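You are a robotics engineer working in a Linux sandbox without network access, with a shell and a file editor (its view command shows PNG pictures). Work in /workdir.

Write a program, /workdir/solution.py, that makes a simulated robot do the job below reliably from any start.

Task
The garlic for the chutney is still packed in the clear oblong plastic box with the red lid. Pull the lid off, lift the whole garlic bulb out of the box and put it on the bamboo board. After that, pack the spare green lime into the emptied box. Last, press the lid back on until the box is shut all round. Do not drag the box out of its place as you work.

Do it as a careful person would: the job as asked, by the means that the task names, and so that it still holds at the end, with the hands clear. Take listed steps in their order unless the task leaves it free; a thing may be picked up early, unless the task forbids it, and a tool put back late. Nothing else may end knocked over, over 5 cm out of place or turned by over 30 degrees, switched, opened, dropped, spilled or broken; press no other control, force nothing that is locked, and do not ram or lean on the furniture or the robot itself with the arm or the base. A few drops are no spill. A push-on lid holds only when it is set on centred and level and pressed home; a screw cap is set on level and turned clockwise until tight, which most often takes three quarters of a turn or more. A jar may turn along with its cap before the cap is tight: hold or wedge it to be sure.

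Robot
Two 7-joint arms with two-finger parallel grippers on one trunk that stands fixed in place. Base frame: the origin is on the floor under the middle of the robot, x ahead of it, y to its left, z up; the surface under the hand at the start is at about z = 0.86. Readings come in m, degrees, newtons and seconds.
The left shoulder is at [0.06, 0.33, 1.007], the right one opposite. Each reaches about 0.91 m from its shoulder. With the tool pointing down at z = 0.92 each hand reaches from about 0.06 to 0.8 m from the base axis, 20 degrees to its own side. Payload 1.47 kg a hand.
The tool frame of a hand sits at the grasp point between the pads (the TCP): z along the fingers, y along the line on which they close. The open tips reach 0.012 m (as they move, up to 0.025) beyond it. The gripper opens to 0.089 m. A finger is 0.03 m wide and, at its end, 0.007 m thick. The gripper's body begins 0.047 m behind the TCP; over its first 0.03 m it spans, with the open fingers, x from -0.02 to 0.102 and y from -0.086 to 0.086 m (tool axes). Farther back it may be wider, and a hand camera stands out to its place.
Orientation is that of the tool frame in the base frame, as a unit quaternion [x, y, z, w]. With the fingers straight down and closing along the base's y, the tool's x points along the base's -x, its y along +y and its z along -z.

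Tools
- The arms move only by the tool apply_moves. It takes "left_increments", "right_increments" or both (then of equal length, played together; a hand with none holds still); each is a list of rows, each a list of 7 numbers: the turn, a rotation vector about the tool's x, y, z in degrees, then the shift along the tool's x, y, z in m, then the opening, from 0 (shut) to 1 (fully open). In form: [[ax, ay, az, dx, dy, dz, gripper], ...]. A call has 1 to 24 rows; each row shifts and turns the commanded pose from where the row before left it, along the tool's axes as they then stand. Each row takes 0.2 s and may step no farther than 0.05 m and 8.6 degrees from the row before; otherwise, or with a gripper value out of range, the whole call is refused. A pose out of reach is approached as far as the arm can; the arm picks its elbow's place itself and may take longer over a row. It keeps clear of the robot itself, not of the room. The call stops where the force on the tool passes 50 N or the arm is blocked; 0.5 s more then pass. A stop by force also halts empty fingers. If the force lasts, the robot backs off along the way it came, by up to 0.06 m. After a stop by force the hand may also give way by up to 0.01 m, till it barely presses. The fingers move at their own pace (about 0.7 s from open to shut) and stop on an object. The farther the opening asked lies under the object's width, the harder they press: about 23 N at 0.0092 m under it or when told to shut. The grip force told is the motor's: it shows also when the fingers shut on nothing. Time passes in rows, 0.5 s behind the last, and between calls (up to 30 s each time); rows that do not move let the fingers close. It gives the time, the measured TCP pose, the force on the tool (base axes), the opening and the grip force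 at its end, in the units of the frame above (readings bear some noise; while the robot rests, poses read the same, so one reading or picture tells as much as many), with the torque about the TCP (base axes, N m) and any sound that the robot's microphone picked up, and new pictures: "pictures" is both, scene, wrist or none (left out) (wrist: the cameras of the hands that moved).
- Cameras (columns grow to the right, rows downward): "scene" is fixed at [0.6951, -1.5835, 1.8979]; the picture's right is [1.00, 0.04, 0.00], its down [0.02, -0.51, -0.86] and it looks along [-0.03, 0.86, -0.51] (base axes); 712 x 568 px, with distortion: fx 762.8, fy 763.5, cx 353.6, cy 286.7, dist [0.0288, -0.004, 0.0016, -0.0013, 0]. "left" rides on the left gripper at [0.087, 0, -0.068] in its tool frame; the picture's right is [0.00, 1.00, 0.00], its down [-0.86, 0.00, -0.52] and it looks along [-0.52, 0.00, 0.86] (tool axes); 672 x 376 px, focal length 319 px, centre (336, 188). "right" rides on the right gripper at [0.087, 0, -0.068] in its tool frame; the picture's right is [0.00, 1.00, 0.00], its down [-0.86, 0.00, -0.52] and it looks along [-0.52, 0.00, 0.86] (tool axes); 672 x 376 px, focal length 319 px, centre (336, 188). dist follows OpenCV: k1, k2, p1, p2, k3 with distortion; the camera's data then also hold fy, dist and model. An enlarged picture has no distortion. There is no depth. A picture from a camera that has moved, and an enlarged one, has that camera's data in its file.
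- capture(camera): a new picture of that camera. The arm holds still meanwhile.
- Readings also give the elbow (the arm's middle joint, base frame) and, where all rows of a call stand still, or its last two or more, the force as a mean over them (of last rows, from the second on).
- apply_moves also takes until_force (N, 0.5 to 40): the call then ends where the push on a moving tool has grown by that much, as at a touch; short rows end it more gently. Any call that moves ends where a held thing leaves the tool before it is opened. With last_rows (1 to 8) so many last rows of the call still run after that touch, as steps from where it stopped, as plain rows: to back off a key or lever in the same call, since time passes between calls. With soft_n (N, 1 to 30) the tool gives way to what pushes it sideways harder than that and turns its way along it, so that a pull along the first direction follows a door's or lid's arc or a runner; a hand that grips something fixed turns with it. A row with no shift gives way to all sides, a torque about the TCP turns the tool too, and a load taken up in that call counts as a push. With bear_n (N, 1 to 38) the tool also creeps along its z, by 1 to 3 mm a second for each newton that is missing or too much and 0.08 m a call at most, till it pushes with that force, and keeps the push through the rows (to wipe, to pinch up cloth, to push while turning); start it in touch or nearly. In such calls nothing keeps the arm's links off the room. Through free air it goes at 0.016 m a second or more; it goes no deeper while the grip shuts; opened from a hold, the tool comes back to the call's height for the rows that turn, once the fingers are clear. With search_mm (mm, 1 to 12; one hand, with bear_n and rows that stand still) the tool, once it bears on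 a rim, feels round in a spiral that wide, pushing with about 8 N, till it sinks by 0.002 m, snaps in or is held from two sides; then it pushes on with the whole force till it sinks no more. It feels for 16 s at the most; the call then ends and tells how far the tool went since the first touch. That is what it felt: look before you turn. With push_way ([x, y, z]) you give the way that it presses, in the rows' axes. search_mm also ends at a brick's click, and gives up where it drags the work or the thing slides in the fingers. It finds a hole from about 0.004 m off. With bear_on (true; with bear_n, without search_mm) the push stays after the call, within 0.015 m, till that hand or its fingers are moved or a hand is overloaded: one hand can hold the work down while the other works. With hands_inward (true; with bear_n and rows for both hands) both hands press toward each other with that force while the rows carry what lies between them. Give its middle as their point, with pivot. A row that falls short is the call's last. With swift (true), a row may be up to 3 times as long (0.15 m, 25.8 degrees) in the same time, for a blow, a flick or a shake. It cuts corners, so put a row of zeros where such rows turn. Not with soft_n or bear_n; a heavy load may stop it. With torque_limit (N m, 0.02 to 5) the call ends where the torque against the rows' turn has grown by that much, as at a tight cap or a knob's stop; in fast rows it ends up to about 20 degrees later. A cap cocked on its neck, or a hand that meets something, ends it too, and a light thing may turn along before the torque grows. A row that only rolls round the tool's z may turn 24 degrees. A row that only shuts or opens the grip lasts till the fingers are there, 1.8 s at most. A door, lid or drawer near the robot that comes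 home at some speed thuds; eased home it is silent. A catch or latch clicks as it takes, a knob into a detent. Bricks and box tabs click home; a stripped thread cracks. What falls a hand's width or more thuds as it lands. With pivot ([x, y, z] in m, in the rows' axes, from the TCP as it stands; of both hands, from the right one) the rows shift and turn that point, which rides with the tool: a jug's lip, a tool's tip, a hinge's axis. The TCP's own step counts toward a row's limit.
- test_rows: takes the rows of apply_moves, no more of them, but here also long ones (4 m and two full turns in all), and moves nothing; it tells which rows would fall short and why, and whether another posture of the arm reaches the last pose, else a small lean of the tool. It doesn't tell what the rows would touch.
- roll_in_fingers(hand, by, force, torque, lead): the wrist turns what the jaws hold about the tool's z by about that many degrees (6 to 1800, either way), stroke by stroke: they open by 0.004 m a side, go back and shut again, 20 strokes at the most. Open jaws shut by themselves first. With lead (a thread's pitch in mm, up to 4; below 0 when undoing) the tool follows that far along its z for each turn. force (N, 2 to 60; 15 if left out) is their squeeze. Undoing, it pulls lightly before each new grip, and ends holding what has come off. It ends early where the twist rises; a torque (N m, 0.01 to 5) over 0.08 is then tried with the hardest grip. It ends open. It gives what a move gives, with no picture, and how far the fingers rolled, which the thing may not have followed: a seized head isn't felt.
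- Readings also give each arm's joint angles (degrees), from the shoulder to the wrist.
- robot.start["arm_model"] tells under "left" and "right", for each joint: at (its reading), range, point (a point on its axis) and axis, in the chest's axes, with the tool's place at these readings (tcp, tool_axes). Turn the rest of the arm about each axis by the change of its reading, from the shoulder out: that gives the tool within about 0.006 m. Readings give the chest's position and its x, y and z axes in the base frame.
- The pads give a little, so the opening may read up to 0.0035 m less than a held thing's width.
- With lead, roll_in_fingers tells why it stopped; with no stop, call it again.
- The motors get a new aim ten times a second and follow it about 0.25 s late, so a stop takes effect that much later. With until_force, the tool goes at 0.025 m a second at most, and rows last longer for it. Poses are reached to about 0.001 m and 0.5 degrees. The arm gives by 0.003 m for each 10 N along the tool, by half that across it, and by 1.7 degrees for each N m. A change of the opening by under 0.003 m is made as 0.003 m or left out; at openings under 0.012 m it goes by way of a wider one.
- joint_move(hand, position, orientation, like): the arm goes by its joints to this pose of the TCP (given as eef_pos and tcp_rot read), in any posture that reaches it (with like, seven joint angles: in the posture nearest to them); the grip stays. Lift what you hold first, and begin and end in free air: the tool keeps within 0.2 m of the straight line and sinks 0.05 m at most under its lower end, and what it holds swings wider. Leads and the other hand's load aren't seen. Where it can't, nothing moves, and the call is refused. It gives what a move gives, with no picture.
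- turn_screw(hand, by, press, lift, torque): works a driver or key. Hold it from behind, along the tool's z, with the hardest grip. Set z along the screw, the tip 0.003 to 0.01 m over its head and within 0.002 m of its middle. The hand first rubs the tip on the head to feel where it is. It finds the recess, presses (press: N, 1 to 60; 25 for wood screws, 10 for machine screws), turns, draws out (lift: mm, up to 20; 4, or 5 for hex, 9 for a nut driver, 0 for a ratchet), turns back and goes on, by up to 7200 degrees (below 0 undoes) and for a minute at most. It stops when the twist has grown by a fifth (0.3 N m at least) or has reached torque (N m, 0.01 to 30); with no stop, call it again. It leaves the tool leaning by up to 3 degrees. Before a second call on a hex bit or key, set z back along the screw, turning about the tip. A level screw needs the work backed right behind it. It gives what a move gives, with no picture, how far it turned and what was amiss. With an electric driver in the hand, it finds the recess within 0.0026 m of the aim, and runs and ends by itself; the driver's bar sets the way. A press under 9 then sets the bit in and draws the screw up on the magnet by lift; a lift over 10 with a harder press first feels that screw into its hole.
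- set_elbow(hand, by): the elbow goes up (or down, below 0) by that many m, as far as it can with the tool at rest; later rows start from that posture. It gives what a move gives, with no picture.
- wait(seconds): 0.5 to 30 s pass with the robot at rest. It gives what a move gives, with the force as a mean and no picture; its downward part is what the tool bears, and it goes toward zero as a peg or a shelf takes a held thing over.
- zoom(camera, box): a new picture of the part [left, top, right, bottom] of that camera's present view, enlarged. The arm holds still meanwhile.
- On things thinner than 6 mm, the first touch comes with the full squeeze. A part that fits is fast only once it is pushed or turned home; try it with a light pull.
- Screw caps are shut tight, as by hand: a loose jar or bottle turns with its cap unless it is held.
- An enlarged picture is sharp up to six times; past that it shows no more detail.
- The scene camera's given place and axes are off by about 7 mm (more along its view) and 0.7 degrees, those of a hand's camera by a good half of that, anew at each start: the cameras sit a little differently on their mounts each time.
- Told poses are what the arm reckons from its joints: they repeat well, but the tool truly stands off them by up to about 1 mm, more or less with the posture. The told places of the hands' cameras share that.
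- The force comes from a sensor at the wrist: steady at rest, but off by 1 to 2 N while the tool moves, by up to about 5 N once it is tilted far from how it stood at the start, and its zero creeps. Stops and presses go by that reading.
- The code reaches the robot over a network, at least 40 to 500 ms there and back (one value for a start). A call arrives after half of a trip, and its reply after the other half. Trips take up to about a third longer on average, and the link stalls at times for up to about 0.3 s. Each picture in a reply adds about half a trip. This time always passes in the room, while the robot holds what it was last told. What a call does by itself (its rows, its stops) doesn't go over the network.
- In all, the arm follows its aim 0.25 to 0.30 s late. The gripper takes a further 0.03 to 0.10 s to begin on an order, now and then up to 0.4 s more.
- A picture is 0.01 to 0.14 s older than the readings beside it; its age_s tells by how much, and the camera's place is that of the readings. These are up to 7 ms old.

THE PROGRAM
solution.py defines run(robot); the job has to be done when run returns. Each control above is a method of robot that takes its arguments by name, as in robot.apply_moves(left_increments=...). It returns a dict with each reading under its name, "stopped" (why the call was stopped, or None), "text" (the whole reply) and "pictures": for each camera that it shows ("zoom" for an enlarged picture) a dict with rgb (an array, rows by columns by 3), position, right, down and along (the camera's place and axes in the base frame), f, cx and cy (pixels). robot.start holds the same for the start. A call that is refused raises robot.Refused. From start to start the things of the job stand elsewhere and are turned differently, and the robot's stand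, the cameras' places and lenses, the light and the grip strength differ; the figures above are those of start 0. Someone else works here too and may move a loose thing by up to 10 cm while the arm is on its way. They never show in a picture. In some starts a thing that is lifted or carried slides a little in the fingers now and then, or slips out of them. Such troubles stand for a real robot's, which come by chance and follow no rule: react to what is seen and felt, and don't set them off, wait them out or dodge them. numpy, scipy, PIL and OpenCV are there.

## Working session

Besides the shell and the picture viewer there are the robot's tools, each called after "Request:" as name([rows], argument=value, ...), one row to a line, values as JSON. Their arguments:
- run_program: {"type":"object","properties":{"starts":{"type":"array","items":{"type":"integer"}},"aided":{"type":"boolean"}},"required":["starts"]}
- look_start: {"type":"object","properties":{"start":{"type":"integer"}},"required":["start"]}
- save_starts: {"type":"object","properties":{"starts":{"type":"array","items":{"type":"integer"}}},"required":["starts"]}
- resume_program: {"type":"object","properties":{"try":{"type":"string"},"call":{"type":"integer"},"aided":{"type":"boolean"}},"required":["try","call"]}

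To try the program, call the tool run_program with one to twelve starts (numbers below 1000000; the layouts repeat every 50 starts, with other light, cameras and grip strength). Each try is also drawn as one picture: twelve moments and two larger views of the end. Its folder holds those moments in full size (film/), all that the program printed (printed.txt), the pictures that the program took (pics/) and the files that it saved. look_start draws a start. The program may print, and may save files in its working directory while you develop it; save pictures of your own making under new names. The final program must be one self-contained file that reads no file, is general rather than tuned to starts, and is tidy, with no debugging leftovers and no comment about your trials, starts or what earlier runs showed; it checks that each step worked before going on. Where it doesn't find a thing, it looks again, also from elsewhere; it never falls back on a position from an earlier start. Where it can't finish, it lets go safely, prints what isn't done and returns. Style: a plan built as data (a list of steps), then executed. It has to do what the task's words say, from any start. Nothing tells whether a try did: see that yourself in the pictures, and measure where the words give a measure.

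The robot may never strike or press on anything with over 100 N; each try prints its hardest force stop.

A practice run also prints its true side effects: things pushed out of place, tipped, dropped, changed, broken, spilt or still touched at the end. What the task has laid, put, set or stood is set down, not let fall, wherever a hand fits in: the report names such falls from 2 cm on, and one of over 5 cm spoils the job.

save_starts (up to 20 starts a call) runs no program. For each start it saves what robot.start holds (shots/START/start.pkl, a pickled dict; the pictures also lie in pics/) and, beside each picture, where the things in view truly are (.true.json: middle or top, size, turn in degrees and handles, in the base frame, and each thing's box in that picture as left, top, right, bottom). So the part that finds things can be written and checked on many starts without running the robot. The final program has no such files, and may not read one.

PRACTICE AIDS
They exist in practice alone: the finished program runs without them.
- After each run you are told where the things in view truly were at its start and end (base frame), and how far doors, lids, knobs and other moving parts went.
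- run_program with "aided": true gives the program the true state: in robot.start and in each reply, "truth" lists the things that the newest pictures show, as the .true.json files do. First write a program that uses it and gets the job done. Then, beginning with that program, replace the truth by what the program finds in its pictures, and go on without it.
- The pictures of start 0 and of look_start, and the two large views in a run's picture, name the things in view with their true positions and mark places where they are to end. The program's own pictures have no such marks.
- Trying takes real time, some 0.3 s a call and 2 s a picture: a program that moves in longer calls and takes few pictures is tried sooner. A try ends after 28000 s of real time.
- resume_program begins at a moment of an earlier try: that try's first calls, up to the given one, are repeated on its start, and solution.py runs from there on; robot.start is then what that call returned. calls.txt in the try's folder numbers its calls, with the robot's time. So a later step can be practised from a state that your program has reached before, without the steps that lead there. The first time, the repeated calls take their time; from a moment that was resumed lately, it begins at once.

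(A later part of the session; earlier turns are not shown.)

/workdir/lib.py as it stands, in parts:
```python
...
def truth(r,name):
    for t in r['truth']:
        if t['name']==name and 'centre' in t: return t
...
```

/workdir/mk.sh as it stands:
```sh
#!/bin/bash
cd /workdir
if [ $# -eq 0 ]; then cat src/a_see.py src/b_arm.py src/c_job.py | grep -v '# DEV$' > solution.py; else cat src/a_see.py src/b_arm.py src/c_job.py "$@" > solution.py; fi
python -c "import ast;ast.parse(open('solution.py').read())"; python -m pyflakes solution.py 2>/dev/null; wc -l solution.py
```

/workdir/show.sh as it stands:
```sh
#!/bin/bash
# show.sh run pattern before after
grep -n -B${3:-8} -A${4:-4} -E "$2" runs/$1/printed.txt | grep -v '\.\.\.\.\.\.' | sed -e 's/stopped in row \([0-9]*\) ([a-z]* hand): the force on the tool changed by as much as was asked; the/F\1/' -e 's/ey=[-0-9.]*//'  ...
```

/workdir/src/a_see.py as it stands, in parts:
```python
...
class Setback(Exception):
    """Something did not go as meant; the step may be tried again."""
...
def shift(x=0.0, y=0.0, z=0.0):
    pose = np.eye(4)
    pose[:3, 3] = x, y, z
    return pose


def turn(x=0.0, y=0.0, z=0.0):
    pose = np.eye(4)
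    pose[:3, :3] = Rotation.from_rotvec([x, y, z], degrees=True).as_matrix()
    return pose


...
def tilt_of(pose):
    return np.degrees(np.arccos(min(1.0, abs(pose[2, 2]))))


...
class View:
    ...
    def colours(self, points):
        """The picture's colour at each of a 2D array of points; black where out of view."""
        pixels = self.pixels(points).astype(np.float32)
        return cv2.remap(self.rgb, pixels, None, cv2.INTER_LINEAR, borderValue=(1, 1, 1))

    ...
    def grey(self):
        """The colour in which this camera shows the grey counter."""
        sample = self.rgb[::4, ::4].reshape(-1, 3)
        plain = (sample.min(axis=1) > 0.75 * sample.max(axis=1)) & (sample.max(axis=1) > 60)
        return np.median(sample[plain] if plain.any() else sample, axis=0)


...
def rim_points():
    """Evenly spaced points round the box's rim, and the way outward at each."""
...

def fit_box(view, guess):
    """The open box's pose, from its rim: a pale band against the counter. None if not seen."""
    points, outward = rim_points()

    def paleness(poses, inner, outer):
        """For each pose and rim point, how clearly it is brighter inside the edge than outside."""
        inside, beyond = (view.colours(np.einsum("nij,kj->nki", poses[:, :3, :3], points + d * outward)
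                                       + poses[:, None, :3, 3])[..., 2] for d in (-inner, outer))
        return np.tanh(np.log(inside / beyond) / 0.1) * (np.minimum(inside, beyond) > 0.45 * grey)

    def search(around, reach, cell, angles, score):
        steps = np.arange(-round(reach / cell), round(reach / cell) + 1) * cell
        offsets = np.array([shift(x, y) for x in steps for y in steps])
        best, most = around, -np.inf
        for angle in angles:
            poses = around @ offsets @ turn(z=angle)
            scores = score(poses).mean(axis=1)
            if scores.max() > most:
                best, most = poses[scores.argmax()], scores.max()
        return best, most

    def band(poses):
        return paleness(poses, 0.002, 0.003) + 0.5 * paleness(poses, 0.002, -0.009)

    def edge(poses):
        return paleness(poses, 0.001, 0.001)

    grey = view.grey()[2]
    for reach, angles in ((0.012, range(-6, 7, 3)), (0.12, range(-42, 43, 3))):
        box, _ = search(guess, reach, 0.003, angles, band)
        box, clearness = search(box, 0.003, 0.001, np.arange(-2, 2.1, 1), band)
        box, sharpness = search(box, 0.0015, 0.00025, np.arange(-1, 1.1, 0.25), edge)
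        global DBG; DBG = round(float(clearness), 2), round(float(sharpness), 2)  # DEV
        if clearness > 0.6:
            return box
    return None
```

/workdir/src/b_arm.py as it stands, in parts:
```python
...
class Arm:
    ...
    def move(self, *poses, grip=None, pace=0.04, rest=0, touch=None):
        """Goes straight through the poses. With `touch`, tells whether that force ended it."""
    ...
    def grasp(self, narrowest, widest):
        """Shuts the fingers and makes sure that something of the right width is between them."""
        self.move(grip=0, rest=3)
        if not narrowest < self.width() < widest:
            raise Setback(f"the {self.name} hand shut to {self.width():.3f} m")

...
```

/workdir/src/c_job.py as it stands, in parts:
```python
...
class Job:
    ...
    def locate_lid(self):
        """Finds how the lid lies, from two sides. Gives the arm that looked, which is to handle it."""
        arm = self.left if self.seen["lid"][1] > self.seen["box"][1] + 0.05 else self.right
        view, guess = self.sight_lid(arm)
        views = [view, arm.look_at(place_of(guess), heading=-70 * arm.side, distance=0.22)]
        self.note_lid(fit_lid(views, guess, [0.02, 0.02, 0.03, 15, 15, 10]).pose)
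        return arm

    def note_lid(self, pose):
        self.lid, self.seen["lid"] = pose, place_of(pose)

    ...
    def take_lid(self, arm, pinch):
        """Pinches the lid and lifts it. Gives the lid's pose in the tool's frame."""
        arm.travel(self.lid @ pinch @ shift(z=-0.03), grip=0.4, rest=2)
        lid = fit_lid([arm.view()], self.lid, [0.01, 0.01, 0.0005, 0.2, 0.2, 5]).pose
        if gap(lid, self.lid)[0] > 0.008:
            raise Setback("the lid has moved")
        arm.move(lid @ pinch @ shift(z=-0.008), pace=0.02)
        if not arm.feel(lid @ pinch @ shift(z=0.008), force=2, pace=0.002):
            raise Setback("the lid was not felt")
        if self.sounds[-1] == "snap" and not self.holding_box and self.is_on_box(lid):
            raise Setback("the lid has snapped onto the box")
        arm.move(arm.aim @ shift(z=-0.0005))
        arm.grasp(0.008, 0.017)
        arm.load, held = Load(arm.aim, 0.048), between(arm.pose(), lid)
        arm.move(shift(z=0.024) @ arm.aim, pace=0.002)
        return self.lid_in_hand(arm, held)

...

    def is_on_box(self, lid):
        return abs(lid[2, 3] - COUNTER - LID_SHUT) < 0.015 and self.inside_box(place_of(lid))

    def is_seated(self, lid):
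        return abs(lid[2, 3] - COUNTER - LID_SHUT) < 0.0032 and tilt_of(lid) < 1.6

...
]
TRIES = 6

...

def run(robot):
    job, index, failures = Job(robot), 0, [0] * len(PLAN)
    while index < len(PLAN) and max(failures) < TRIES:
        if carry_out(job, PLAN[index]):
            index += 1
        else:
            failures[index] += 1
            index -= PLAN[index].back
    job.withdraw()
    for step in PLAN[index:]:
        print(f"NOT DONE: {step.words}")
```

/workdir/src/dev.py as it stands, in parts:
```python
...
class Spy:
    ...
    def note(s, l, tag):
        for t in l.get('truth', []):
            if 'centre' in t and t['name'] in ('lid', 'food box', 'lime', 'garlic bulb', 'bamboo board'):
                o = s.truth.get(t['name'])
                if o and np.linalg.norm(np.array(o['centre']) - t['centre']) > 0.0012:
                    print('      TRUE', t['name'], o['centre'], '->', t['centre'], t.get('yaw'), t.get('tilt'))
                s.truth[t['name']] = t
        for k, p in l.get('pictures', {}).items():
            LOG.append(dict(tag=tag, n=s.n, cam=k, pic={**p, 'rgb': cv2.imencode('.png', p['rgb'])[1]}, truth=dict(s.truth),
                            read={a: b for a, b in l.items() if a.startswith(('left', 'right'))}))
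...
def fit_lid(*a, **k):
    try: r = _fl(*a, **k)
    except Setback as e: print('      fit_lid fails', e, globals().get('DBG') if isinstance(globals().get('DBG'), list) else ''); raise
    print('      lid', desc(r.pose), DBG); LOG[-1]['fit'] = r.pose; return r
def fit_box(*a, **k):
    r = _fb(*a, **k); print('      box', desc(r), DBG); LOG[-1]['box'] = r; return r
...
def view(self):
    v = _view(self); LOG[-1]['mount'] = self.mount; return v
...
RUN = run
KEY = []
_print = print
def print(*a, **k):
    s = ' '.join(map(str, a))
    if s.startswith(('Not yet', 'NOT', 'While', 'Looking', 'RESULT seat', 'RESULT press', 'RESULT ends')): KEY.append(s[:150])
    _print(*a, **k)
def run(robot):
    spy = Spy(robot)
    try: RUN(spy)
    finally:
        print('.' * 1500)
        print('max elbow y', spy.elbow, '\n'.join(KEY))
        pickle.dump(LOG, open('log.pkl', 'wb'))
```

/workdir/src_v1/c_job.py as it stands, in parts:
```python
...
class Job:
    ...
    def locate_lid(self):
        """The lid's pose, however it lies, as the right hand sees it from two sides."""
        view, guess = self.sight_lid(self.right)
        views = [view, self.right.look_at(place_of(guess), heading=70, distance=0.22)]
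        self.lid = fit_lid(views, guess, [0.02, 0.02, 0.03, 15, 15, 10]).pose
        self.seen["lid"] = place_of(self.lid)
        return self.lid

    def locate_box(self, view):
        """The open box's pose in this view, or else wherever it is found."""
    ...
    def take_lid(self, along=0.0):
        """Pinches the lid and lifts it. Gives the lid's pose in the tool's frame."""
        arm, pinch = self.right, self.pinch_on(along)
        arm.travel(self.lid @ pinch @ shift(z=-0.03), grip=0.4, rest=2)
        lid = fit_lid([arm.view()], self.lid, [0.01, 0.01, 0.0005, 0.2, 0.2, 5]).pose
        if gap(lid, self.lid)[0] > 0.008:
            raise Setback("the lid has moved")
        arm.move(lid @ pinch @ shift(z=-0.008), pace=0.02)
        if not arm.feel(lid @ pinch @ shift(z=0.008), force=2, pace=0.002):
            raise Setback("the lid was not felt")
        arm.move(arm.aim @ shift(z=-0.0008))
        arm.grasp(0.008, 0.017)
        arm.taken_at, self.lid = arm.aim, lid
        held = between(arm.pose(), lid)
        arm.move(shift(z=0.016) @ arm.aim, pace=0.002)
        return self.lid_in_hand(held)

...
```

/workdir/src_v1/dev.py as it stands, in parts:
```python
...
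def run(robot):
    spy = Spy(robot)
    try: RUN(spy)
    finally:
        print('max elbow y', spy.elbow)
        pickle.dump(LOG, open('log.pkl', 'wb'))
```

```bash
cd /workdir && cat > picks.py <<'E'
import re,sys,glob,numpy as np
num=lambda s:[float(x) for x in re.findall(r'-?\d+\.?\d*(?:e-?\d+)?',s)]
for f in sorted(sum([glob.glob(f'runs/{p}*/printed.txt') for p in sys.argv[1:]],[])):
    L=open(f).read().split('\n')
    for i,l in enumerate(L):
        if 'take_lid/grasp' in l:
            g=num(l[l.index('p='):]); 
            fe=next(x for x in L[i::-1] if 'take_lid/feel' in x); t=num(fe[fe.index('p='):])
            before=num(next(x for x in L[i::-1] if x.startswith('      lid [')))
            try:
                j=next(k for k in range(i+1,i+12) if L[k].startswith('      lid [')); after=num(L[j]); up=next(x for x in L[j::-1] if 'take_lid r' in x or 'take_lid l' in x); u=num(up[up.index('p='):])
            except StopIteration: print(f[5:17],'no lift',l[:100]); continue
            k=next(k for k in range(j,len(L)) if 'release' in L[k] or 'left the tool' in L[k])
            side=np.sign(g[1]-before[1]); tg=num(l[l.index('t='):])[0]; te=num(L[k][L[k].index('t='):])[0]
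            print(f[5:17].ljust(12),f'lidz {before[2]:.4f} touch {1e3*(t[2]-before[2]):.1f} grasp {1e3*(g[2]-before[2]):.1f} Fz {g[7]:.1f} inhand dz {1e3*(u[2]-after[2]):.1f} dy0 {1e3*abs(g[1]-before[1]):.1f} dy {1e3*abs(u[1]-after[1]):.1f} droop {side*(after[3]-before[3]):.1f}', 'SLIP' if 'left the tool' in L[k] else '', f'{te-tg:.1f}s')
E
python picks.py 014 015 016 017
```

```text
014_start1/p no lift     38 t=75.1 open_box/take_lid/grasp/move r p=[0.5439, -0.0146, 0.9485] hd=-0.3 tl=0.7 F=[-0.7, 2.5
014_start1/p no lift     98 t=189.1 set_lid_on/take_lid/grasp/move r p=[0.5532, -0.1605, 0.9085] hd=-0.2 tl=0.5 F=[0.1, 0
014_start1/p no lift    121 t=225.6 set_lid_on/take_lid/grasp/move r p=[0.5781, -0.0169, 0.9505] hd=-0.6 tl=4.1 F=[0.0, 0
014_start1/p no lift    138 t=255.2 set_lid_on/take_lid/grasp/move r p=[0.5534, -0.1618, 0.9074] hd=-1.0 tl=0.4 F=[-0.3, 
014_start1/p no lift    154 t=279.6 set_lid_on/take_lid/grasp/move r p=[0.5539, -0.1667, 0.9086] hd=-1.4 tl=0.4 F=[0.2, 0
015_start1/p lidz 0.9195 touch 28.9 grasp 29.9 Fz 0.3 inhand dz 29.9 dy0 40.9 dy 41.1 droop -0.0  10.7s
015_start1/p lidz 0.8789 touch 28.4 grasp 29.6 Fz 0.4 inhand dz 29.8 dy0 41.2 dy 41.0 droop -0.2  15.2s
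015_start1/p lidz 0.9195 touch 28.8 grasp 30.0 Fz -0.2 inhand dz 29.8 dy0 41.9 dy 41.4 droop -0.5  10.7s
015_start1/p lidz 0.8784 touch 29.0 grasp 30.0 Fz 0.1 inhand dz 29.9 dy0 40.9 dy 41.0 droop 0.2  14.6s
015_start1/p lidz 0.9251 touch 23.2 grasp 24.7 Fz -0.1 inhand dz 28.4 dy0 45.4 dy 43.4 droop 6.3  10.9s
015_start1/p lidz 0.8784 touch 29.0 grasp 30.2 Fz 0.9 inhand dz 29.9 dy0 42.0 dy 40.9 droop -0.7  15.1s
015_start1/p lidz 0.9258 touch 36.0 grasp 37.1 Fz -0.1 inhand dz 36.8 dy0 35.8 dy 34.9 droop -0.5  10.7s
015_start1/p lidz 0.8784 touch 28.8 grasp 29.8 Fz 0.8 inhand dz 29.9 dy0 41.6 dy 40.6 droop 0.1  14.8s
015_start1/p lidz 0.9306 touch 22.9 grasp 24.4 Fz 0.0 inhand dz 24.5 dy0 45.4 dy 44.1 droop -0.9  10.5s
015_start1/p lidz 0.8786 touch 28.9 grasp 29.6 Fz -0.3 inhand dz 29.8 dy0 41.5 dy 40.5 droop 0.1  15.2s
015_start19/ lidz 0.9202 touch 28.4 grasp 29.2 Fz 0.7 inhand dz 29.2 dy0 41.5 dy 42.1 droop 0.1  12.3s
015_start19/ lidz 0.8793 touch 28.1 grasp 29.2 Fz 0.2 inhand dz 29.0 dy0 42.1 dy 42.2 droop 0.8  18.0s
015_start19/ lidz 0.9202 touch 28.1 grasp 29.2 Fz -0.1 inhand dz 29.3 dy0 41.6 dy 41.7 droop 0.2  12.4s
015_start19/ lidz 0.8794 touch 28.1 grasp 29.1 Fz -0.4 inhand dz 28.9 dy0 41.2 dy 41.9 droop 0.6  18.6s
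015_start19/ no lift    162 t=328.8 open_box/take_lid/grasp r p=[0.4328, -0.0644, 0.9518] hd=-0.2 tl=4.2 F=[0.0, 0.7, 0.7
015_start19/ lidz 0.9214 touch 28.1 grasp 29.3 Fz -0.3 inhand dz 29.5 dy0 42.4 dy 41.3 droop 0.3  12.4s
015_start19/ lidz 0.8792 touch 28.0 grasp 29.2 Fz 1.0 inhand dz 28.9 dy0 41.2 dy 41.8 droop 0.8  18.7s
015_start19/ lidz 0.9214 touch 28.5 grasp 29.5 Fz 0.1 inhand dz 29.4 dy0 42.0 dy 41.0 droop -0.2  12.4s
015_start19/ lidz 0.8796 touch 27.8 grasp 29.0 Fz 0.8 inhand dz 28.8 dy0 42.2 dy 42.0 droop 0.3  18.0s
015_start19/ lidz 0.9201 touch 28.3 grasp 29.0 Fz 0.7 inhand dz 29.0 dy0 40.4 dy 40.9 droop 0.1  12.3s
015_start19/ lidz 0.8796 touch 28.0 grasp 28.9 Fz 1.0 inhand dz 28.9 dy0 40.8 dy 41.9 droop 0.9  18.5s
015_start22/ lidz 0.9198 touch 28.6 grasp 29.2 Fz 0.1 inhand dz 29.2 dy0 42.7 dy 44.5 droop -0.1  11.4s
015_start22/ lidz 0.8792 touch 28.6 grasp 29.6 Fz 0.0 inhand dz 29.4 dy0 42.4 dy 44.6 droop 1.2 SLIP 4.2s
015_start22/ lidz 0.8791 touch 28.5 grasp 29.4 Fz 0.5 inhand dz 28.9 dy0 40.0 dy 44.2 droop -0.0  15.3s
015_start22/ lidz 0.9210 touch 28.7 grasp 29.8 Fz 0.5 inhand dz 29.7 dy0 43.1 dy 45.1 droop -0.4  11.3s
015_start22/ lidz 0.8788 touch 28.6 grasp 29.9 Fz 0.1 inhand dz 29.5 dy0 42.5 dy 44.4 droop 0.4  15.4s
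015_start22/ lidz 0.9200 touch 28.6 grasp 29.7 Fz -0.1 inhand dz 29.8 dy0 42.0 dy 44.1 droop -0.1  11.0s
015_start22/ lidz 0.8791 touch 28.4 grasp 29.4 Fz -0.3 inhand dz 29.1 dy0 42.1 dy 44.4 droop 1.1  15.0s
015_start22/ lidz 0.9307 touch 23.8 grasp 25.1 Fz 1.2 inhand dz 24.8 dy0 44.9 dy 47.8 droop 2.1  11.0s
015_start22/ lidz 0.8790 touch 28.8 grasp 29.6 Fz -0.8 inhand dz 28.9 dy0 41.1 dy 44.3 droop 1.2  14.9s
015_start3/p lidz 0.9207 touch 27.5 grasp 28.2 Fz 0.4 inhand dz 28.3 dy0 42.6 dy 45.1 droop 0.2 SLIP 4.1s
015_start3/p lidz 0.9162 touch 6.1 grasp 7.1 Fz -1.7 inhand dz 4.1 dy0 46.3 dy 50.9 droop 1.4  10.8s
015_start3/p lidz 0.8800 touch 27.5 grasp 28.6 Fz 0.2 inhand dz 27.7 dy0 42.0 dy 44.8 droop 1.1  14.4s
015_start3/p lidz 0.9316 touch 22.2 grasp 23.5 Fz 0.2 inhand dz 23.1 dy0 45.5 dy 48.1 droop 2.8 SLIP 5.2s
015_start3/p lidz 0.8799 touch 27.5 grasp 28.4 Fz 0.3 inhand dz 27.9 dy0 42.2 dy 44.7 droop 1.2 SLIP 3.9s
015_start3/p lidz 0.8797 touch 27.4 grasp 28.6 Fz 0.7 inhand dz 27.9 dy0 41.4 dy 45.3 droop 0.9  14.6s
015_start3/p lidz 0.9219 touch 27.6 grasp 28.4 Fz 0.9 inhand dz 28.5 dy0 43.5 dy 44.9 droop -0.2  10.6s
015_start3/p lidz 0.8800 touch 27.1 grasp 28.3 Fz 0.2 inhand dz 28.1 dy0 42.3 dy 45.0 droop 0.9 SLIP 4.6s
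016_start1/p lidz 0.9190 touch 29.6 grasp 30.7 Fz 0.1 inhand dz 30.9 dy0 42.6 dy 40.4 droop 0.2  12.1s
016_start1/p lidz 0.8789 touch 28.5 grasp 29.9 Fz 0.2 inhand dz 29.5 dy0 42.2 dy 44.7 droop -0.3  25.9s
016_start21/ lidz 0.9195 touch 28.9 grasp 30.0 Fz 0.1 inhand dz 29.9 dy0 44.1 dy 44.6 droop -0.3  13.9s
016_start21/ lidz 0.8789 touch 28.6 grasp 29.8 Fz 0.0 inhand dz 29.8 dy0 41.5 dy 41.2 droop 0.2  32.4s
016_start22/ lidz 0.9197 touch 28.8 grasp 29.9 Fz -0.1 inhand dz 30.0 dy0 44.0 dy 44.8 droop 0.1  12.6s
016_start22/ lidz 0.8787 touch 29.1 grasp 30.0 Fz 0.1 inhand dz 29.8 dy0 41.6 dy 40.9 droop 0.0  27.5s
016_start3/p lidz 0.9188 touch 29.7 grasp 30.6 Fz 0.2 inhand dz 30.4 dy0 43.2 dy 44.5 droop -0.4 SLIP 6.8s
016_start3/p lidz 0.8788 touch 28.8 grasp 29.7 Fz 0.2 inhand dz 29.4 dy0 42.3 dy 40.7 droop 0.5  26.3s
017_start19/ lidz 0.9192 touch 29.2 grasp 29.9 Fz 1.4 inhand dz 30.1 dy0 42.4 dy 41.8 droop -0.0  13.9s
017_start19/ lidz 0.8789 touch 28.8 grasp 29.6 Fz 2.4 inhand dz 29.6 dy0 43.4 dy 43.7 droop -0.4  29.2s
017_start28/ lidz 0.9191 touch 30.0 grasp 30.6 Fz 1.0 inhand dz 30.9 dy0 43.2 dy 42.2 droop -0.2  12.1s
017_start28/ lidz 0.8785 touch 29.8 grasp 30.4 Fz 2.8 inhand dz 30.8 dy0 42.2 dy 43.2 droop -0.3 SLIP 4.6s
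017_start28/ lidz 0.8787 touch 29.4 grasp 30.3 Fz 1.7 inhand dz 32.3 dy0 40.7 dy 42.9 droop 1.7 SLIP 9.2s
017_start28/ lidz 0.9235 touch 39.3 grasp 39.9 Fz 2.2 inhand dz 39.8 dy0 35.3 dy 34.6 droop 0.2  12.0s
017_start28/ lidz 0.8784 touch 29.8 grasp 30.9 Fz 3.3 inhand dz 30.7 dy0 41.7 dy 43.2 droop -0.5  23.5s
017_start4/p lidz 0.9190 touch 29.3 grasp 30.2 Fz 2.5 inhand dz 30.5 dy0 43.8 dy 45.2 droop 0.1  11.6s
017_start4/p lidz 0.8788 touch 29.0 grasp 30.0 Fz 2.5 inhand dz 30.2 dy0 42.4 dy 40.7 droop -1.3  22.2s
017_start8/p lidz 0.9192 touch 29.2 grasp 29.5 Fz 0.0 inhand dz 30.1 dy0 41.5 dy 39.6 droop 0.6  12.3s
017_start8/p lidz 0.8785 touch 28.9 grasp 29.6 Fz 2.0 inhand dz 29.3 dy0 43.0 dy 45.1 droop -0.1 SLIP 5.0s
017_start8/p lidz 0.8786 touch 28.8 grasp 29.6 Fz 2.2 inhand dz 29.0 dy0 43.2 dy 45.5 droop 0.3  24.1s
```

```bash
cd /workdir && python - <<'E'
c=open('src/c_job.py').read()
c=c.replace('''        self.note_lid(fit_lid(views, guess, [0.02, 0.02, 0.03, 15, 15, 10]).pose)
''','''        lid = fit_lid(views, guess, [0.02, 0.02, 0.03, 15, 15, 10]).pose
        if tilt_of(lid) < 2.6:
            lid = fit_lid(views, shift(z=lid[2, 3] - guess[2, 3]) @ guess, [0.02, 0.02, 0.01, 0, 0, 10]).pose
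        self.note_lid(lid)
''')
c=c.replace('''        if self.sounds[-1] == "snap" and not self.holding_box and self.is_on_box(lid):
            raise Setback("the lid has snapped onto the box")
        arm.move(arm.aim @ shift(z=-0.0005))
        arm.grasp(0.008, 0.017)
''','''        arm.move(arm.aim @ shift(z=-0.0008))
        arm.grasp(0.008, 0.017)
        if "snap" in self.sounds[heard:] and not self.holding_box:
            raise Setback("the lid has snapped onto the box")
''').replace('''        arm.move(lid @ pinch @ shift(z=-0.008), pace=0.02)
''','''        heard = len(self.sounds)
        arm.move(lid @ pinch @ shift(z=-0.008), pace=0.02)
''')
old=c[c.index('    def is_on_box'):c.index('    def is_seated')]
c=c.replace(old,'').replace('< 0.0032 and tilt_of(lid) < 1.6','< 0.0033 and tilt_of(lid) < 2.6').replace('TRIES = 6','TRIES = 10')
open('src/c_job.py','w').write(c)
a=open('src/a_see.py').read()
old=a[a.index('def fit_box'):]
a=a.replace(old,'''def fit_box(view, guess):
    """The open box's pose, from its rim: a pale band against the counter. None if not seen."""
    def paleness(poses, stride, inner, outer):
        """For each pose, how clearly the rim is brighter inside its edge than beyond."""
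        inside, beyond = (view.colours((points + way * outward)[::stride] @ poses[:, :3, :3].swapaxes(1, 2)
                                       + poses[:, None, :3, 3])[..., 2] for way in (-inner, outer))
        return np.mean(np.tanh(np.log(inside / beyond) / 0.1) * (np.minimum(inside, beyond) > dark), 1)

    def band(poses, stride=1):
        return paleness(poses, stride, 0.002, 0.003) + 0.5 * paleness(poses, stride, 0.002, -0.009)

    def search(around, reach, cell, angles, score):
        steps = np.arange(-round(reach / cell), round(reach / cell) + 1) * cell
        offsets = np.array([shift(x, y) for x in steps for y in steps])
        poses = np.array([around @ offsets @ turn(z=angle) for angle in angles])
        scores = np.array([score(some) for some in poses])
        return poses.reshape(-1, 4, 4)[scores.argmax()], scores.max()

    points, outward = rim_points()
    dark = 0.45 * view.grey()[2]
    for reach, angle, stride in ((0.012, 6, 1), (0.12, 42, 4)):
        box, _ = search(guess, reach, 0.003, range(-angle, angle + 1, 3), lambda poses: band(poses, stride))
        box, clearness = search(box, 0.003, 0.001, range(-2, 3), band)
        box, _ = search(box, 0.0015, 0.00025, np.linspace(-1, 1, 9), lambda poses: paleness(poses, 1, 0.001, 0.001))
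        global DBG; DBG = round(float(clearness), 2), round(float(_), 2)  # DEV
        if clearness > 0.6:
            return box
    return None
''')
open('src/a_see.py','w').write(a)
d=open('src/dev.py').read()
old=d[d.index('KEY = []'):d.index('def run(robot):')]
d=d.replace(old,'''_print = print
VERB = open('verbose.txt', 'w')
def print(*a, **k):
    s = ' '.join(map(str, a))
    if s.startswith(('Not yet', 'NOT', 'While', 'Looking', 'RESULT', 'MOVED')): _print(s[:150])
    _print(s, file=VERB, flush=True)
''').replace("""        print('.' * 1500)
        print('max elbow y', spy.elbow, '\\n'.join(KEY))""","""        print('max elbow y', spy.elbow)""")
d=d.replace("""                s.truth[t['name']] = t
""","""                    if np.linalg.norm(np.array(o['centre']) - t['centre']) > 0.02 and abs(o['centre'][2] - t['centre'][2]) < 0.003 and t['centre'][2] < (0.93 if t['name'] == 'lid' else 0.91): print('MOVED', s.n, tag, t['name'], o['centre'], t['centre'])
                s.truth[t['name']] = t
""")
open('src/dev.py','w').write(d)
E
sed -i 's/printed.txt/verbose.txt/' show.sh picks.py; ./mk.sh src/dev.py
```

```text
1063 solution.py
```

Request:
run_program(starts=[0,2,3,4,5,6,7,8,9,10,11,12], aided=true)

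```text
start 0: the program ran to its end; ended at 283 s after 127 calls; force stops 0; side effects: none; picture: runs/018_start0/film.png
truly, at the start (base frame, m): food box middle [0.53, -0.02, 0.89], turned 0.0 degrees; garlic bulb middle [0.529, -0.021, 0.89], turned -90.0 degrees; bamboo board middle [0.813, -0.165, 0.869], turned -94.0 degrees; lime middle [0.454, 0.244, 0.884]; food box top [0.53, -0.02, 0.864], turned 0.0 degrees; lid middle [0.53, -0.02, 0.919], turned 0.0 degrees; garlic clove middle [0.682, 0.192, 0.87], turned -142.0 degrees
truly, at the end (base frame, m): food box middle [0.532, -0.022, 0.89], turned -1.0 degrees; garlic bulb middle [0.729, 0.009, 0.904], turned 155.0 degrees; bamboo board middle [0.813, -0.165, 0.869], turned -94.0 degrees; lime middle [0.532, -0.023, 0.888]; food box top [0.532, -0.022, 0.864], turned -1.0 degrees; lid middle [0.532, -0.022, 0.919], turned -1.0 degrees; small steel bowl middle [0.68, 0.385, 0.88], turned -90.0 degrees; garlic clove middle [0.688, 0.229, 0.87], turned 126.0 degrees; garlic clove middle [0.682, 0.192, 0.87], turned -142.0 degrees; small steel plate middle [0.71, 0.205, 0.868], turned -90.0 degrees; garlic clove middle [0.725, 0.23, 0.87], turned 94.0 degrees; garlic clove middle [0.714, 0.173, 0.87], turned -90.0 degrees; garlic clove middle [0.74, 0.199, 0.87], turned 2.0 degrees; small steel bowl middle [0.77, 0.33, 0.88], turned -90.0 degrees; window handle middle [0.394, 0.529, 1.507], turned to 0.0 degrees (shut 0.0, open 90.0); tempering pan middle [0.762, -0.219, 0.917], turned -90.0 degrees
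truly, parts that move: window handle turns from 0 (shut) to 90 (open) degrees: 0 at the start, 0 to 0 on the way, 0 at the end

start 2: the program ran to its end; ended at 220 s after 127 calls; force stops 0; side effects: none; picture: runs/018_start2/film.png
truly, at the start (base frame, m): food box middle [0.53, -0.02, 0.89], turned 0.0 degrees; garlic bulb middle [0.529, -0.021, 0.89], turned -90.0 degrees; bamboo board middle [0.813, -0.165, 0.869], turned -94.0 degrees; lime middle [0.501, 0.151, 0.884]; food box top [0.53, -0.02, 0.864], turned 0.0 degrees; lid middle [0.53, -0.02, 0.919], turned 0.0 degrees
truly, at the end (base frame, m): food box middle [0.529, -0.023, 0.89], turned 0.0 degrees; garlic bulb middle [0.73, 0.007, 0.904], turned 153.0 degrees; bamboo board middle [0.813, -0.165, 0.869], turned -94.0 degrees; lime middle [0.529, -0.024, 0.888]; food box top [0.529, -0.023, 0.864], turned 0.0 degrees; lid middle [0.529, -0.023, 0.919], turned 0.0 degrees; small steel bowl middle [0.68, 0.385, 0.88], turned -90.0 degrees; garlic clove middle [0.688, 0.229, 0.87], turned 126.0 degrees; garlic clove middle [0.682, 0.192, 0.87], turned -142.0 degrees; small steel plate middle [0.71, 0.205, 0.868], turned -90.0 degrees; garlic clove middle [0.725, 0.23, 0.87], turned 94.0 degrees; garlic clove middle [0.714, 0.173, 0.87], turned -90.0 degrees; garlic clove middle [0.74, 0.199, 0.87], turned 2.0 degrees; small steel bowl middle [0.77, 0.33, 0.88], turned -90.0 degrees; window handle middle [0.394, 0.529, 1.507], turned to 0.0 degrees (shut 0.0, open 90.0); tempering pan middle [0.762, -0.219, 0.917], turned -90.0 degrees
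truly, parts that move: top left counter drawer slides from 0 (shut) to 705 (open) mm: 0 at the start, 0 to 0 on the way, 0 at the end; second left counter drawer slides from 0 (shut) to 705 (open) mm: 0 at the start, 0 to 0 on the way, 0 at the end; window handle turns from 0 (shut) to 90 (open) degrees: 0 at the start, 0 to 0 on the way, 0 at the end

start 3: the program ran to its end; ended at 275 s after 156 calls; force stops 0; side effects: none; picture: runs/018_start3/film.png
truly, at the start (base frame, m): food box middle [0.53, -0.02, 0.89], turned 0.0 degrees; garlic bulb middle [0.529, -0.021, 0.89], turned -90.0 degrees; bamboo board middle [0.813, -0.165, 0.869], turned -94.0 degrees; lime middle [0.586, 0.361, 0.884]; food box top [0.53, -0.02, 0.864], turned 0.0 degrees; lid middle [0.53, -0.02, 0.919], turned 0.0 degrees; garlic clove middle [0.682, 0.192, 0.87], turned -142.0 degrees; garlic clove middle [0.688, 0.229, 0.87], turned 126.0 degrees
truly, at the end (base frame, m): food box middle [0.533, -0.025, 0.89], turned 0.0 degrees; garlic bulb middle [0.73, 0.005, 0.904], turned 154.0 degrees; bamboo board middle [0.813, -0.165, 0.869], turned -94.0 degrees; lime middle [0.521, -0.032, 0.888]; food box top [0.533, -0.025, 0.864], turned 0.0 degrees; lid middle [0.533, -0.025, 0.919], turned 0.0 degrees; small steel bowl middle [0.68, 0.385, 0.88], turned -90.0 degrees; garlic clove middle [0.688, 0.229, 0.87], turned 126.0 degrees; garlic clove middle [0.682, 0.192, 0.87], turned -142.0 degrees; small steel plate middle [0.71, 0.205, 0.868], turned -90.0 degrees; garlic clove middle [0.725, 0.231, 0.87], turned 94.0 degrees; garlic clove middle [0.714, 0.173, 0.87], turned -90.0 degrees; garlic clove middle [0.74, 0.199, 0.87], turned 2.0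 degrees; small steel bowl middle [0.77, 0.33, 0.88], turned -90.0 degrees; tempering pan middle [0.762, -0.219, 0.917], turned -90.0 degrees
Not yet done: pull the lid off (the load slipped out of the right hand)
Not yet done: set the lid on the box (the load slipped out of the right hand)

start 4: the program ran to its end; ended at 221 s after 127 calls; force stops 0; side effects: none; picture: runs/018_start4/film.png
truly, at the start (base frame, m): food box middle [0.53, -0.02, 0.89], turned 0.0 degrees; garlic bulb middle [0.529, -0.021, 0.89], turned -90.0 degrees; bamboo board middle [0.813, -0.165, 0.869], turned -94.0 degrees; lime middle [0.583, 0.367, 0.884]; food box top [0.53, -0.02, 0.864], turned 0.0 degrees; lid middle [0.53, -0.02, 0.919], turned 0.0 degrees
truly, at the end (base frame, m): food box middle [0.531, -0.022, 0.89], turned -1.0 degrees; garlic bulb middle [0.728, 0.007, 0.904], turned 153.0 degrees; bamboo board middle [0.813, -0.165, 0.869], turned -94.0 degrees; lime middle [0.538, -0.024, 0.887]; food box top [0.531, -0.022, 0.864], turned -1.0 degrees; lid middle [0.531, -0.022, 0.919], turned -1.0 degrees; small steel bowl middle [0.68, 0.385, 0.88], turned -90.0 degrees; garlic clove middle [0.688, 0.229, 0.87], turned 126.0 degrees; garlic clove middle [0.682, 0.192, 0.87], turned -142.0 degrees; small steel plate middle [0.71, 0.205, 0.868], turned -90.0 degrees; garlic clove middle [0.725, 0.23, 0.87], turned 94.0 degrees; garlic clove middle [0.714, 0.173, 0.87], turned -90.0 degrees; garlic clove middle [0.74, 0.199, 0.87], turned 2.0 degrees; small steel bowl middle [0.77, 0.33, 0.88], turned -90.0 degrees; tempering pan middle [0.762, -0.219, 0.917], turned -90.0 degrees
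truly, parts that move: top left counter drawer slides from 0 (shut) to 705 (open) mm: 0 at the start, 0 to 0 on the way, 0 at the end
solution.py:1030: RuntimeWarning: invalid value encountered in arccos
  print(f"   {s.n:3d} t={l['time']} {tag} {h[0]} p={l[h+'_eef_pos']} hd={np.degrees(np.arctan2(R[1,0],R[0,0])):.1f} tl={np.degrees(np.arccos(-R[2,2])):.1f} F={l[h+'_ft_force']} w={l[h+'_width']} ey={l[h+'_elbow'][1]:.2f}",

start 5: the program ran to its end; ended at 111 s after 62 calls; force stops 0; side effects: none; picture: runs/018_start5/film.png
truly, at the start (base frame, m): food box middle [0.58, 0.03, 0.89], turned 0.0 degrees; garlic bulb middle [0.579, 0.029, 0.89], turned -90.0 degrees; bamboo board middle [0.863, -0.115, 0.869], turned -94.0 degrees; lime middle [0.48, 0.367, 0.884]; food box top [0.58, 0.03, 0.864], turned 0.0 degrees; lid middle [0.58, 0.03, 0.919], turned 0.0 degrees
truly, at the end (base frame, m): food box middle [0.58, 0.03, 0.89], turned 0.0 degrees; garlic bulb middle [0.579, 0.029, 0.89], turned -90.0 degrees; bamboo board middle [0.863, -0.115, 0.869], turned -94.0 degrees; lime middle [0.48, 0.367, 0.884]; food box top [0.58, 0.03, 0.864], turned 0.0 degrees; lid middle [0.58, 0.03, 0.919], turned 0.0 degrees; garlic clove middle [0.732, 0.242, 0.87], turned -142.0 degrees; garlic clove middle [0.738, 0.278, 0.87], turned 126.0 degrees; small steel bowl middle [0.73, 0.435, 0.88], turned -90.0 degrees; small steel plate middle [0.76, 0.255, 0.868], turned -90.0 degrees; garlic clove middle [0.764, 0.223, 0.87], turned -90.0 degrees; garlic clove middle [0.775, 0.28, 0.87], turned 94.0 degrees
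truly, parts that move: top left counter drawer slides from 0 (shut) to 705 (open) mm: 0 at the start, 0 to 0 on the way, 0 at the end
Not yet done: find the box (the right hand can't look there)
Not yet done: find the box (the right hand can't look there)
Not yet done: find the box (the right hand can't look there)
Not yet done: find the box (the right hand can't look there)
Not yet done: find the box (the right hand can't look there)
Not yet done: find the box (the right hand can't look there)
Not yet done: find the box (the right hand can't look there)
Not yet done: find the box (the right hand can't look there)
Not yet done: find the box (the right hand can't look there)
Not yet done: find the box (the right hand can't look there)
NOT DONE: find the box
NOT DONE: pull the lid off
NOT DONE: put the garlic on the board
NOT DONE: pack the lime into the box
NOT DONE: set the lid on the box
NOT DONE: press the lid home

start 6: the program ran to its end; ended at 238 s after 127 calls; force stops 0; side effects: none; picture: runs/018_start6/film.png
truly, at the start (base frame, m): food box middle [0.53, -0.02, 0.89], turned 0.0 degrees; garlic bulb middle [0.529, -0.021, 0.89], turned -90.0 degrees; bamboo board middle [0.813, -0.165, 0.869], turned -94.0 degrees; lime middle [0.482, 0.372, 0.884]; food box top [0.53, -0.02, 0.864], turned 0.0 degrees; lid middle [0.53, -0.02, 0.919], turned 0.0 degrees
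truly, at the end (base frame, m): food box middle [0.53, -0.022, 0.89], turned -1.0 degrees; garlic bulb middle [0.729, 0.008, 0.904], turned 156.0 degrees; bamboo board middle [0.813, -0.165, 0.869], turned -94.0 degrees; lime middle [0.528, -0.021, 0.887]; food box top [0.53, -0.022, 0.864], turned -1.0 degrees; lid middle [0.53, -0.022, 0.919], turned -1.0 degrees; small steel bowl middle [0.68, 0.385, 0.88], turned -90.0 degrees; garlic clove middle [0.688, 0.229, 0.87], turned 126.0 degrees; garlic clove middle [0.682, 0.192, 0.87], turned -142.0 degrees; small steel plate middle [0.71, 0.205, 0.868], turned -90.0 degrees; garlic clove middle [0.725, 0.23, 0.87], turned 94.0 degrees; garlic clove middle [0.714, 0.173, 0.87], turned -90.0 degrees; garlic clove middle [0.74, 0.199, 0.87], turned 2.0 degrees; small steel bowl middle [0.77, 0.33, 0.88], turned -90.0 degrees; window handle middle [0.394, 0.529, 1.507], turned to 0.0 degrees (shut 0.0, open 90.0); tempering pan middle [0.762, -0.219, 0.917], turned -90.0 degrees
truly, parts that move: window handle turns from 0 (shut) to 90 (open) degrees: 0 at the start, 0 to 0 on the way, 0 at the end

start 7: the program ran to its end; ended at 112 s after 62 calls; force stops 0; side effects: none; picture: runs/018_start7/film.png
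truly, at the start (base frame, m): food box middle [0.58, 0.03, 0.89], turned 0.0 degrees; garlic bulb middle [0.579, 0.029, 0.89], turned -90.0 degrees; bamboo board middle [0.863, -0.115, 0.869], turned -94.0 degrees; lime middle [0.455, 0.148, 0.884]; food box top [0.58, 0.03, 0.864], turned 0.0 degrees; lid middle [0.58, 0.03, 0.919], turned 0.0 degrees
truly, at the end (base frame, m): food box middle [0.58, 0.03, 0.89], turned 0.0 degrees; garlic bulb middle [0.579, 0.029, 0.89], turned -90.0 degrees; bamboo board middle [0.863, -0.115, 0.869], turned -94.0 degrees; lime middle [0.455, 0.148, 0.884]; food box top [0.58, 0.03, 0.864], turned 0.0 degrees; lid middle [0.58, 0.03, 0.919], turned 0.0 degrees; garlic clove middle [0.732, 0.242, 0.87], turned -142.0 degrees; garlic clove middle [0.738, 0.279, 0.87], turned 126.0 degrees; small steel bowl middle [0.73, 0.435, 0.88], turned -90.0 degrees; small steel plate middle [0.76, 0.255, 0.868], turned -90.0 degrees; garlic clove middle [0.764, 0.223, 0.87], turned -90.0 degrees; garlic clove middle [0.775, 0.281, 0.87], turned 94.0 degrees
truly, parts that move: top left counter drawer slides from 0 (shut) to 705 (open) mm: 0 at the start, 0 to 0 on the way, 0 at the end
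Not yet done: find the box (the right hand can't look there)
Not yet done: find the box (the right hand can't look there)
Not yet done: find the box (the right hand can't look there)
Not yet done: find the box (the right hand can't look there)
Not yet done: find the box (the right hand can't look there)
Not yet done: find the box (the right hand can't look there)
Not yet done: find the box (the right hand can't look there)
Not yet done: find the box (the right hand can't look there)
Not yet done: find the box (the right hand can't look there)
Not yet done: find the box (the right hand can't look there)
NOT DONE: find the box
NOT DONE: pull the lid off
NOT DONE: put the garlic on the board
NOT DONE: pack the lime into the box
NOT DONE: set the lid on the box
NOT DONE: press the lid home

start 8: the program ran to its end; ended at 233 s after 127 calls; force stops 0; side effects: none; picture: runs/018_start8/film.png
truly, at the start (base frame, m): food box middle [0.38, 0.03, 0.89], turned 0.0 degrees; garlic bulb middle [0.379, 0.029, 0.89], turned -90.0 degrees; bamboo board middle [0.663, -0.115, 0.869], turned -94.0 degrees; lime middle [0.402, 0.496, 0.884]; food box top [0.38, 0.03, 0.864], turned 0.0 degrees; lid middle [0.38, 0.03, 0.919], turned 0.0 degrees; garlic clove middle [0.532, 0.242, 0.87], turned -142.0 degrees; garlic clove middle [0.538, 0.279, 0.87], turned 126.0 degrees; garlic clove middle [0.564, 0.223, 0.87], turned -90.0 degrees; small steel plate middle [0.56, 0.255, 0.868], turned -90.0 degrees; garlic clove middle [0.575, 0.281, 0.87], turned 94.0 degrees; garlic clove middle [0.59, 0.249, 0.87], turned 2.0 degrees; tempering pan middle [0.612, -0.169, 0.917], turned -90.0 degrees; small steel bowl middle [0.53, 0.435, 0.88], turned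 -90.0 degrees; steel spoon middle [0.677, -0.2, 0.93], turned -84.0 degrees
truly, at the end (base frame, m): food box middle [0.381, 0.026, 0.89], turned 0.0 degrees; garlic bulb middle [0.571, 0.06, 0.904], turned 150.0 degrees; bamboo board middle [0.663, -0.115, 0.869], turned -94.0 degrees; lime middle [0.37, 0.024, 0.887]; food box top [0.381, 0.026, 0.864], turned 0.0 degrees; garlic clove middle [0.538, 0.279, 0.87], turned 126.0 degrees; garlic clove middle [0.532, 0.242, 0.87], turned -142.0 degrees; small steel plate middle [0.56, 0.255, 0.868], turned -90.0 degrees; garlic clove middle [0.575, 0.281, 0.87], turned 94.0 degrees; garlic clove middle [0.564, 0.223, 0.87], turned -90.0 degrees; small steel bowl middle [0.53, 0.435, 0.88], turned -90.0 degrees; garlic clove middle [0.59, 0.249, 0.87], turned 2.0 degrees; small steel bowl middle [0.62, 0.38, 0.88], turned -90.0 degrees; lid middle [0.381, 0.026, 0.919], turned 0.0 degrees; tempering pan middle [0.612, -0.169, 0.917], turned -90.0 degrees; steel spoon middle [0.677, -0.2, 0.93], turned -84.0 degrees
solution.py:1030: RuntimeWarning: invalid value encountered in arccos
  print(f"   {s.n:3d} t={l['time']} {tag} {h[0]} p={l[h+'_eef_pos']} hd={np.degrees(np.arctan2(R[1,0],R[0,0])):.1f} tl={np.degrees(np.arccos(-R[2,2])):.1f} F={l[h+'_ft_force']} w={l[h+'_width']} ey={l[h+'_elbow'][1]:.2f}",

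start 9: the program ran to its end; ended at 271 s after 127 calls; force stops 0; side effects: none; picture: runs/018_start9/film.png
truly, at the start (base frame, m): food box middle [0.53, -0.02, 0.89], turned 0.0 degrees; garlic bulb middle [0.529, -0.021, 0.89], turned -90.0 degrees; bamboo board middle [0.813, -0.165, 0.869], turned -94.0 degrees; lime middle [0.585, 0.232, 0.884]; food box top [0.53, -0.02, 0.864], turned 0.0 degrees; lid middle [0.53, -0.02, 0.919], turned 0.0 degrees; garlic clove middle [0.682, 0.192, 0.87], turned -142.0 degrees; garlic clove middle [0.688, 0.229, 0.87], turned 126.0 degrees; garlic clove middle [0.714, 0.173, 0.87], turned -90.0 degrees; small steel plate middle [0.71, 0.205, 0.868], turned -90.0 degrees
truly, at the end (base frame, m): food box middle [0.532, -0.022, 0.89], turned 0.0 degrees; garlic bulb middle [0.729, 0.01, 0.904], turned 154.0 degrees; bamboo board middle [0.813, -0.165, 0.869], turned -94.0 degrees; lime middle [0.532, -0.022, 0.888]; food box top [0.532, -0.022, 0.864], turned 0.0 degrees; lid middle [0.532, -0.022, 0.919], turned 0.0 degrees; small steel bowl middle [0.68, 0.385, 0.88], turned -90.0 degrees; garlic clove middle [0.688, 0.229, 0.87], turned 126.0 degrees; garlic clove middle [0.682, 0.192, 0.87], turned -142.0 degrees; small steel plate middle [0.71, 0.205, 0.868], turned -90.0 degrees; garlic clove middle [0.725, 0.23, 0.87], turned 94.0 degrees; garlic clove middle [0.714, 0.173, 0.87], turned -90.0 degrees; garlic clove middle [0.74, 0.199, 0.87], turned 2.0 degrees; small steel bowl middle [0.77, 0.33, 0.88], turned -90.0 degrees; window handle middle [0.394, 0.529, 1.507], turned to 0.0 degrees (shut 0.0, open 90.0); tempering pan middle [0.762, -0.219, 0.917], turned -90.0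 degrees
truly, parts that move: window handle turns from 0 (shut) to 90 (open) degrees: 0 at the start, 0 to 0 on the way, 0 at the end

start 10: the program ran to its end; ended at 264 s after 127 calls; force stops 0; side effects: none; picture: runs/018_start10/film.png
truly, at the start (base frame, m): food box middle [0.48, -0.02, 0.89], turned 0.0 degrees; garlic bulb middle [0.479, -0.021, 0.89], turned -90.0 degrees; bamboo board middle [0.763, -0.165, 0.869], turned -94.0 degrees; lime middle [0.496, 0.227, 0.884]; food box top [0.48, -0.02, 0.864], turned 0.0 degrees; lid middle [0.48, -0.02, 0.919], turned 0.0 degrees; garlic clove middle [0.632, 0.192, 0.87], turned -142.0 degrees
truly, at the end (base frame, m): food box middle [0.481, -0.023, 0.89], turned -1.0 degrees; garlic bulb middle [0.673, 0.009, 0.904], turned 152.0 degrees; bamboo board middle [0.763, -0.165, 0.869], turned -94.0 degrees; lime middle [0.48, -0.023, 0.888]; food box top [0.481, -0.023, 0.864], turned -1.0 degrees; small steel bowl middle [0.63, 0.385, 0.88], turned -90.0 degrees; lid middle [0.481, -0.023, 0.919], turned -1.0 degrees; garlic clove middle [0.638, 0.229, 0.87], turned 126.0 degrees; garlic clove middle [0.632, 0.192, 0.87], turned -142.0 degrees; small steel plate middle [0.66, 0.205, 0.868], turned -90.0 degrees; garlic clove middle [0.675, 0.231, 0.87], turned 94.0 degrees; garlic clove middle [0.664, 0.173, 0.87], turned -90.0 degrees; garlic clove middle [0.69, 0.199, 0.87], turned 2.0 degrees; small steel bowl middle [0.72, 0.33, 0.88], turned -90.0 degrees; tempering pan middle [0.712, -0.219, 0.917], turned -90.0 degrees; steel spoon middle [0.777, -0.25, 0.93], turned -84.0 degrees
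truly, parts that move: top left counter drawer slides from 0 (shut) to 705 (open) mm: 0 at the start, 0 to 0 on the way, 0 at the end

start 11: the program ran to its end; ended at 235 s after 127 calls; force stops 0; side effects: none; picture: runs/018_start11/film.png
truly, at the start (base frame, m): food box middle [0.53, -0.02, 0.89], turned 0.0 degrees; garlic bulb middle [0.529, -0.021, 0.89], turned -90.0 degrees; bamboo board middle [0.813, -0.165, 0.869], turned -94.0 degrees; lime middle [0.58, 0.191, 0.884]; food box top [0.53, -0.02, 0.864], turned 0.0 degrees; lid middle [0.53, -0.02, 0.919], turned 0.0 degrees; garlic clove middle [0.682, 0.192, 0.87], turned -142.0 degrees; garlic clove middle [0.688, 0.229, 0.87], turned 126.0 degrees
truly, at the end (base frame, m): food box middle [0.53, -0.024, 0.89], turned 0.0 degrees; garlic bulb middle [0.73, 0.009, 0.904], turned 155.0 degrees; bamboo board middle [0.813, -0.165, 0.869], turned -94.0 degrees; lime middle [0.53, -0.024, 0.888]; food box top [0.53, -0.024, 0.864], turned 0.0 degrees; lid middle [0.53, -0.024, 0.919], turned 0.0 degrees; small steel bowl middle [0.68, 0.385, 0.88], turned -90.0 degrees; garlic clove middle [0.688, 0.229, 0.87], turned 126.0 degrees; garlic clove middle [0.682, 0.192, 0.87], turned -142.0 degrees; small steel plate middle [0.71, 0.205, 0.868], turned -90.0 degrees; garlic clove middle [0.725, 0.23, 0.87], turned 94.0 degrees; garlic clove middle [0.714, 0.173, 0.87], turned -90.0 degrees; garlic clove middle [0.74, 0.199, 0.87], turned 2.0 degrees; small steel bowl middle [0.77, 0.33, 0.88], turned -90.0 degrees; tempering pan middle [0.762, -0.219, 0.917], turned -90.0 degrees

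start 12: the program ran to its end; ended at 297 s after 148 calls; force stops 0; side effects: none; picture: runs/018_start12/film.png
truly, at the start (base frame, m): food box middle [0.58, -0.02, 0.89], turned 0.0 degrees; garlic bulb middle [0.579, -0.021, 0.89], turned -90.0 degrees; bamboo board middle [0.863, -0.165, 0.869], turned -94.0 degrees; lime middle [0.512, 0.416, 0.884]; lid middle [0.58, -0.02, 0.919], turned 0.0 degrees
truly, at the end (base frame, m): food box middle [0.579, -0.023, 0.89], turned 0.0 degrees; garlic bulb middle [0.784, 0.005, 0.904], turned 156.0 degrees; bamboo board middle [0.863, -0.165, 0.869], turned -94.0 degrees; lime middle [0.571, -0.032, 0.888]; food box top [0.579, -0.023, 0.864], turned 0.0 degrees; lid middle [0.579, -0.023, 0.919], turned 0.0 degrees; small steel bowl middle [0.73, 0.385, 0.88], turned -90.0 degrees; garlic clove middle [0.738, 0.228, 0.87], turned 126.0 degrees; garlic clove middle [0.732, 0.192, 0.87], turned -142.0 degrees; small steel plate middle [0.76, 0.205, 0.868], turned -90.0 degrees; garlic clove middle [0.775, 0.23, 0.87], turned 94.0 degrees; garlic clove middle [0.764, 0.173, 0.87], turned -90.0 degrees
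truly, parts that move: top left counter drawer slides from 0 (shut) to 705 (open) mm: 0 at the start, 0 to 0 on the way, 0 at the end
Not yet done: find the box (the left arm did not get there)
While letting go: the left arm did not get there
Looking for the lime: the right arm did not get there
Looking for the lime: the left arm did not get there
Not yet done: pull the lid off (the lime was not found)
solution.py:1030: RuntimeWarning: invalid value encountered in arccos
  print(f"   {s.n:3d} t={l['time']} {tag} {h[0]} p={l[h+'_eef_pos']} hd={np.degrees(np.arctan2(R[1,0],R[0,0])):.1f} tl={np.degrees(np.arccos(-R[2,2])):.1f} F={l[h+'_ft_force']} w={l[h+'_width']} ey={l[h+'_elbow'][1]:.2f}",
```

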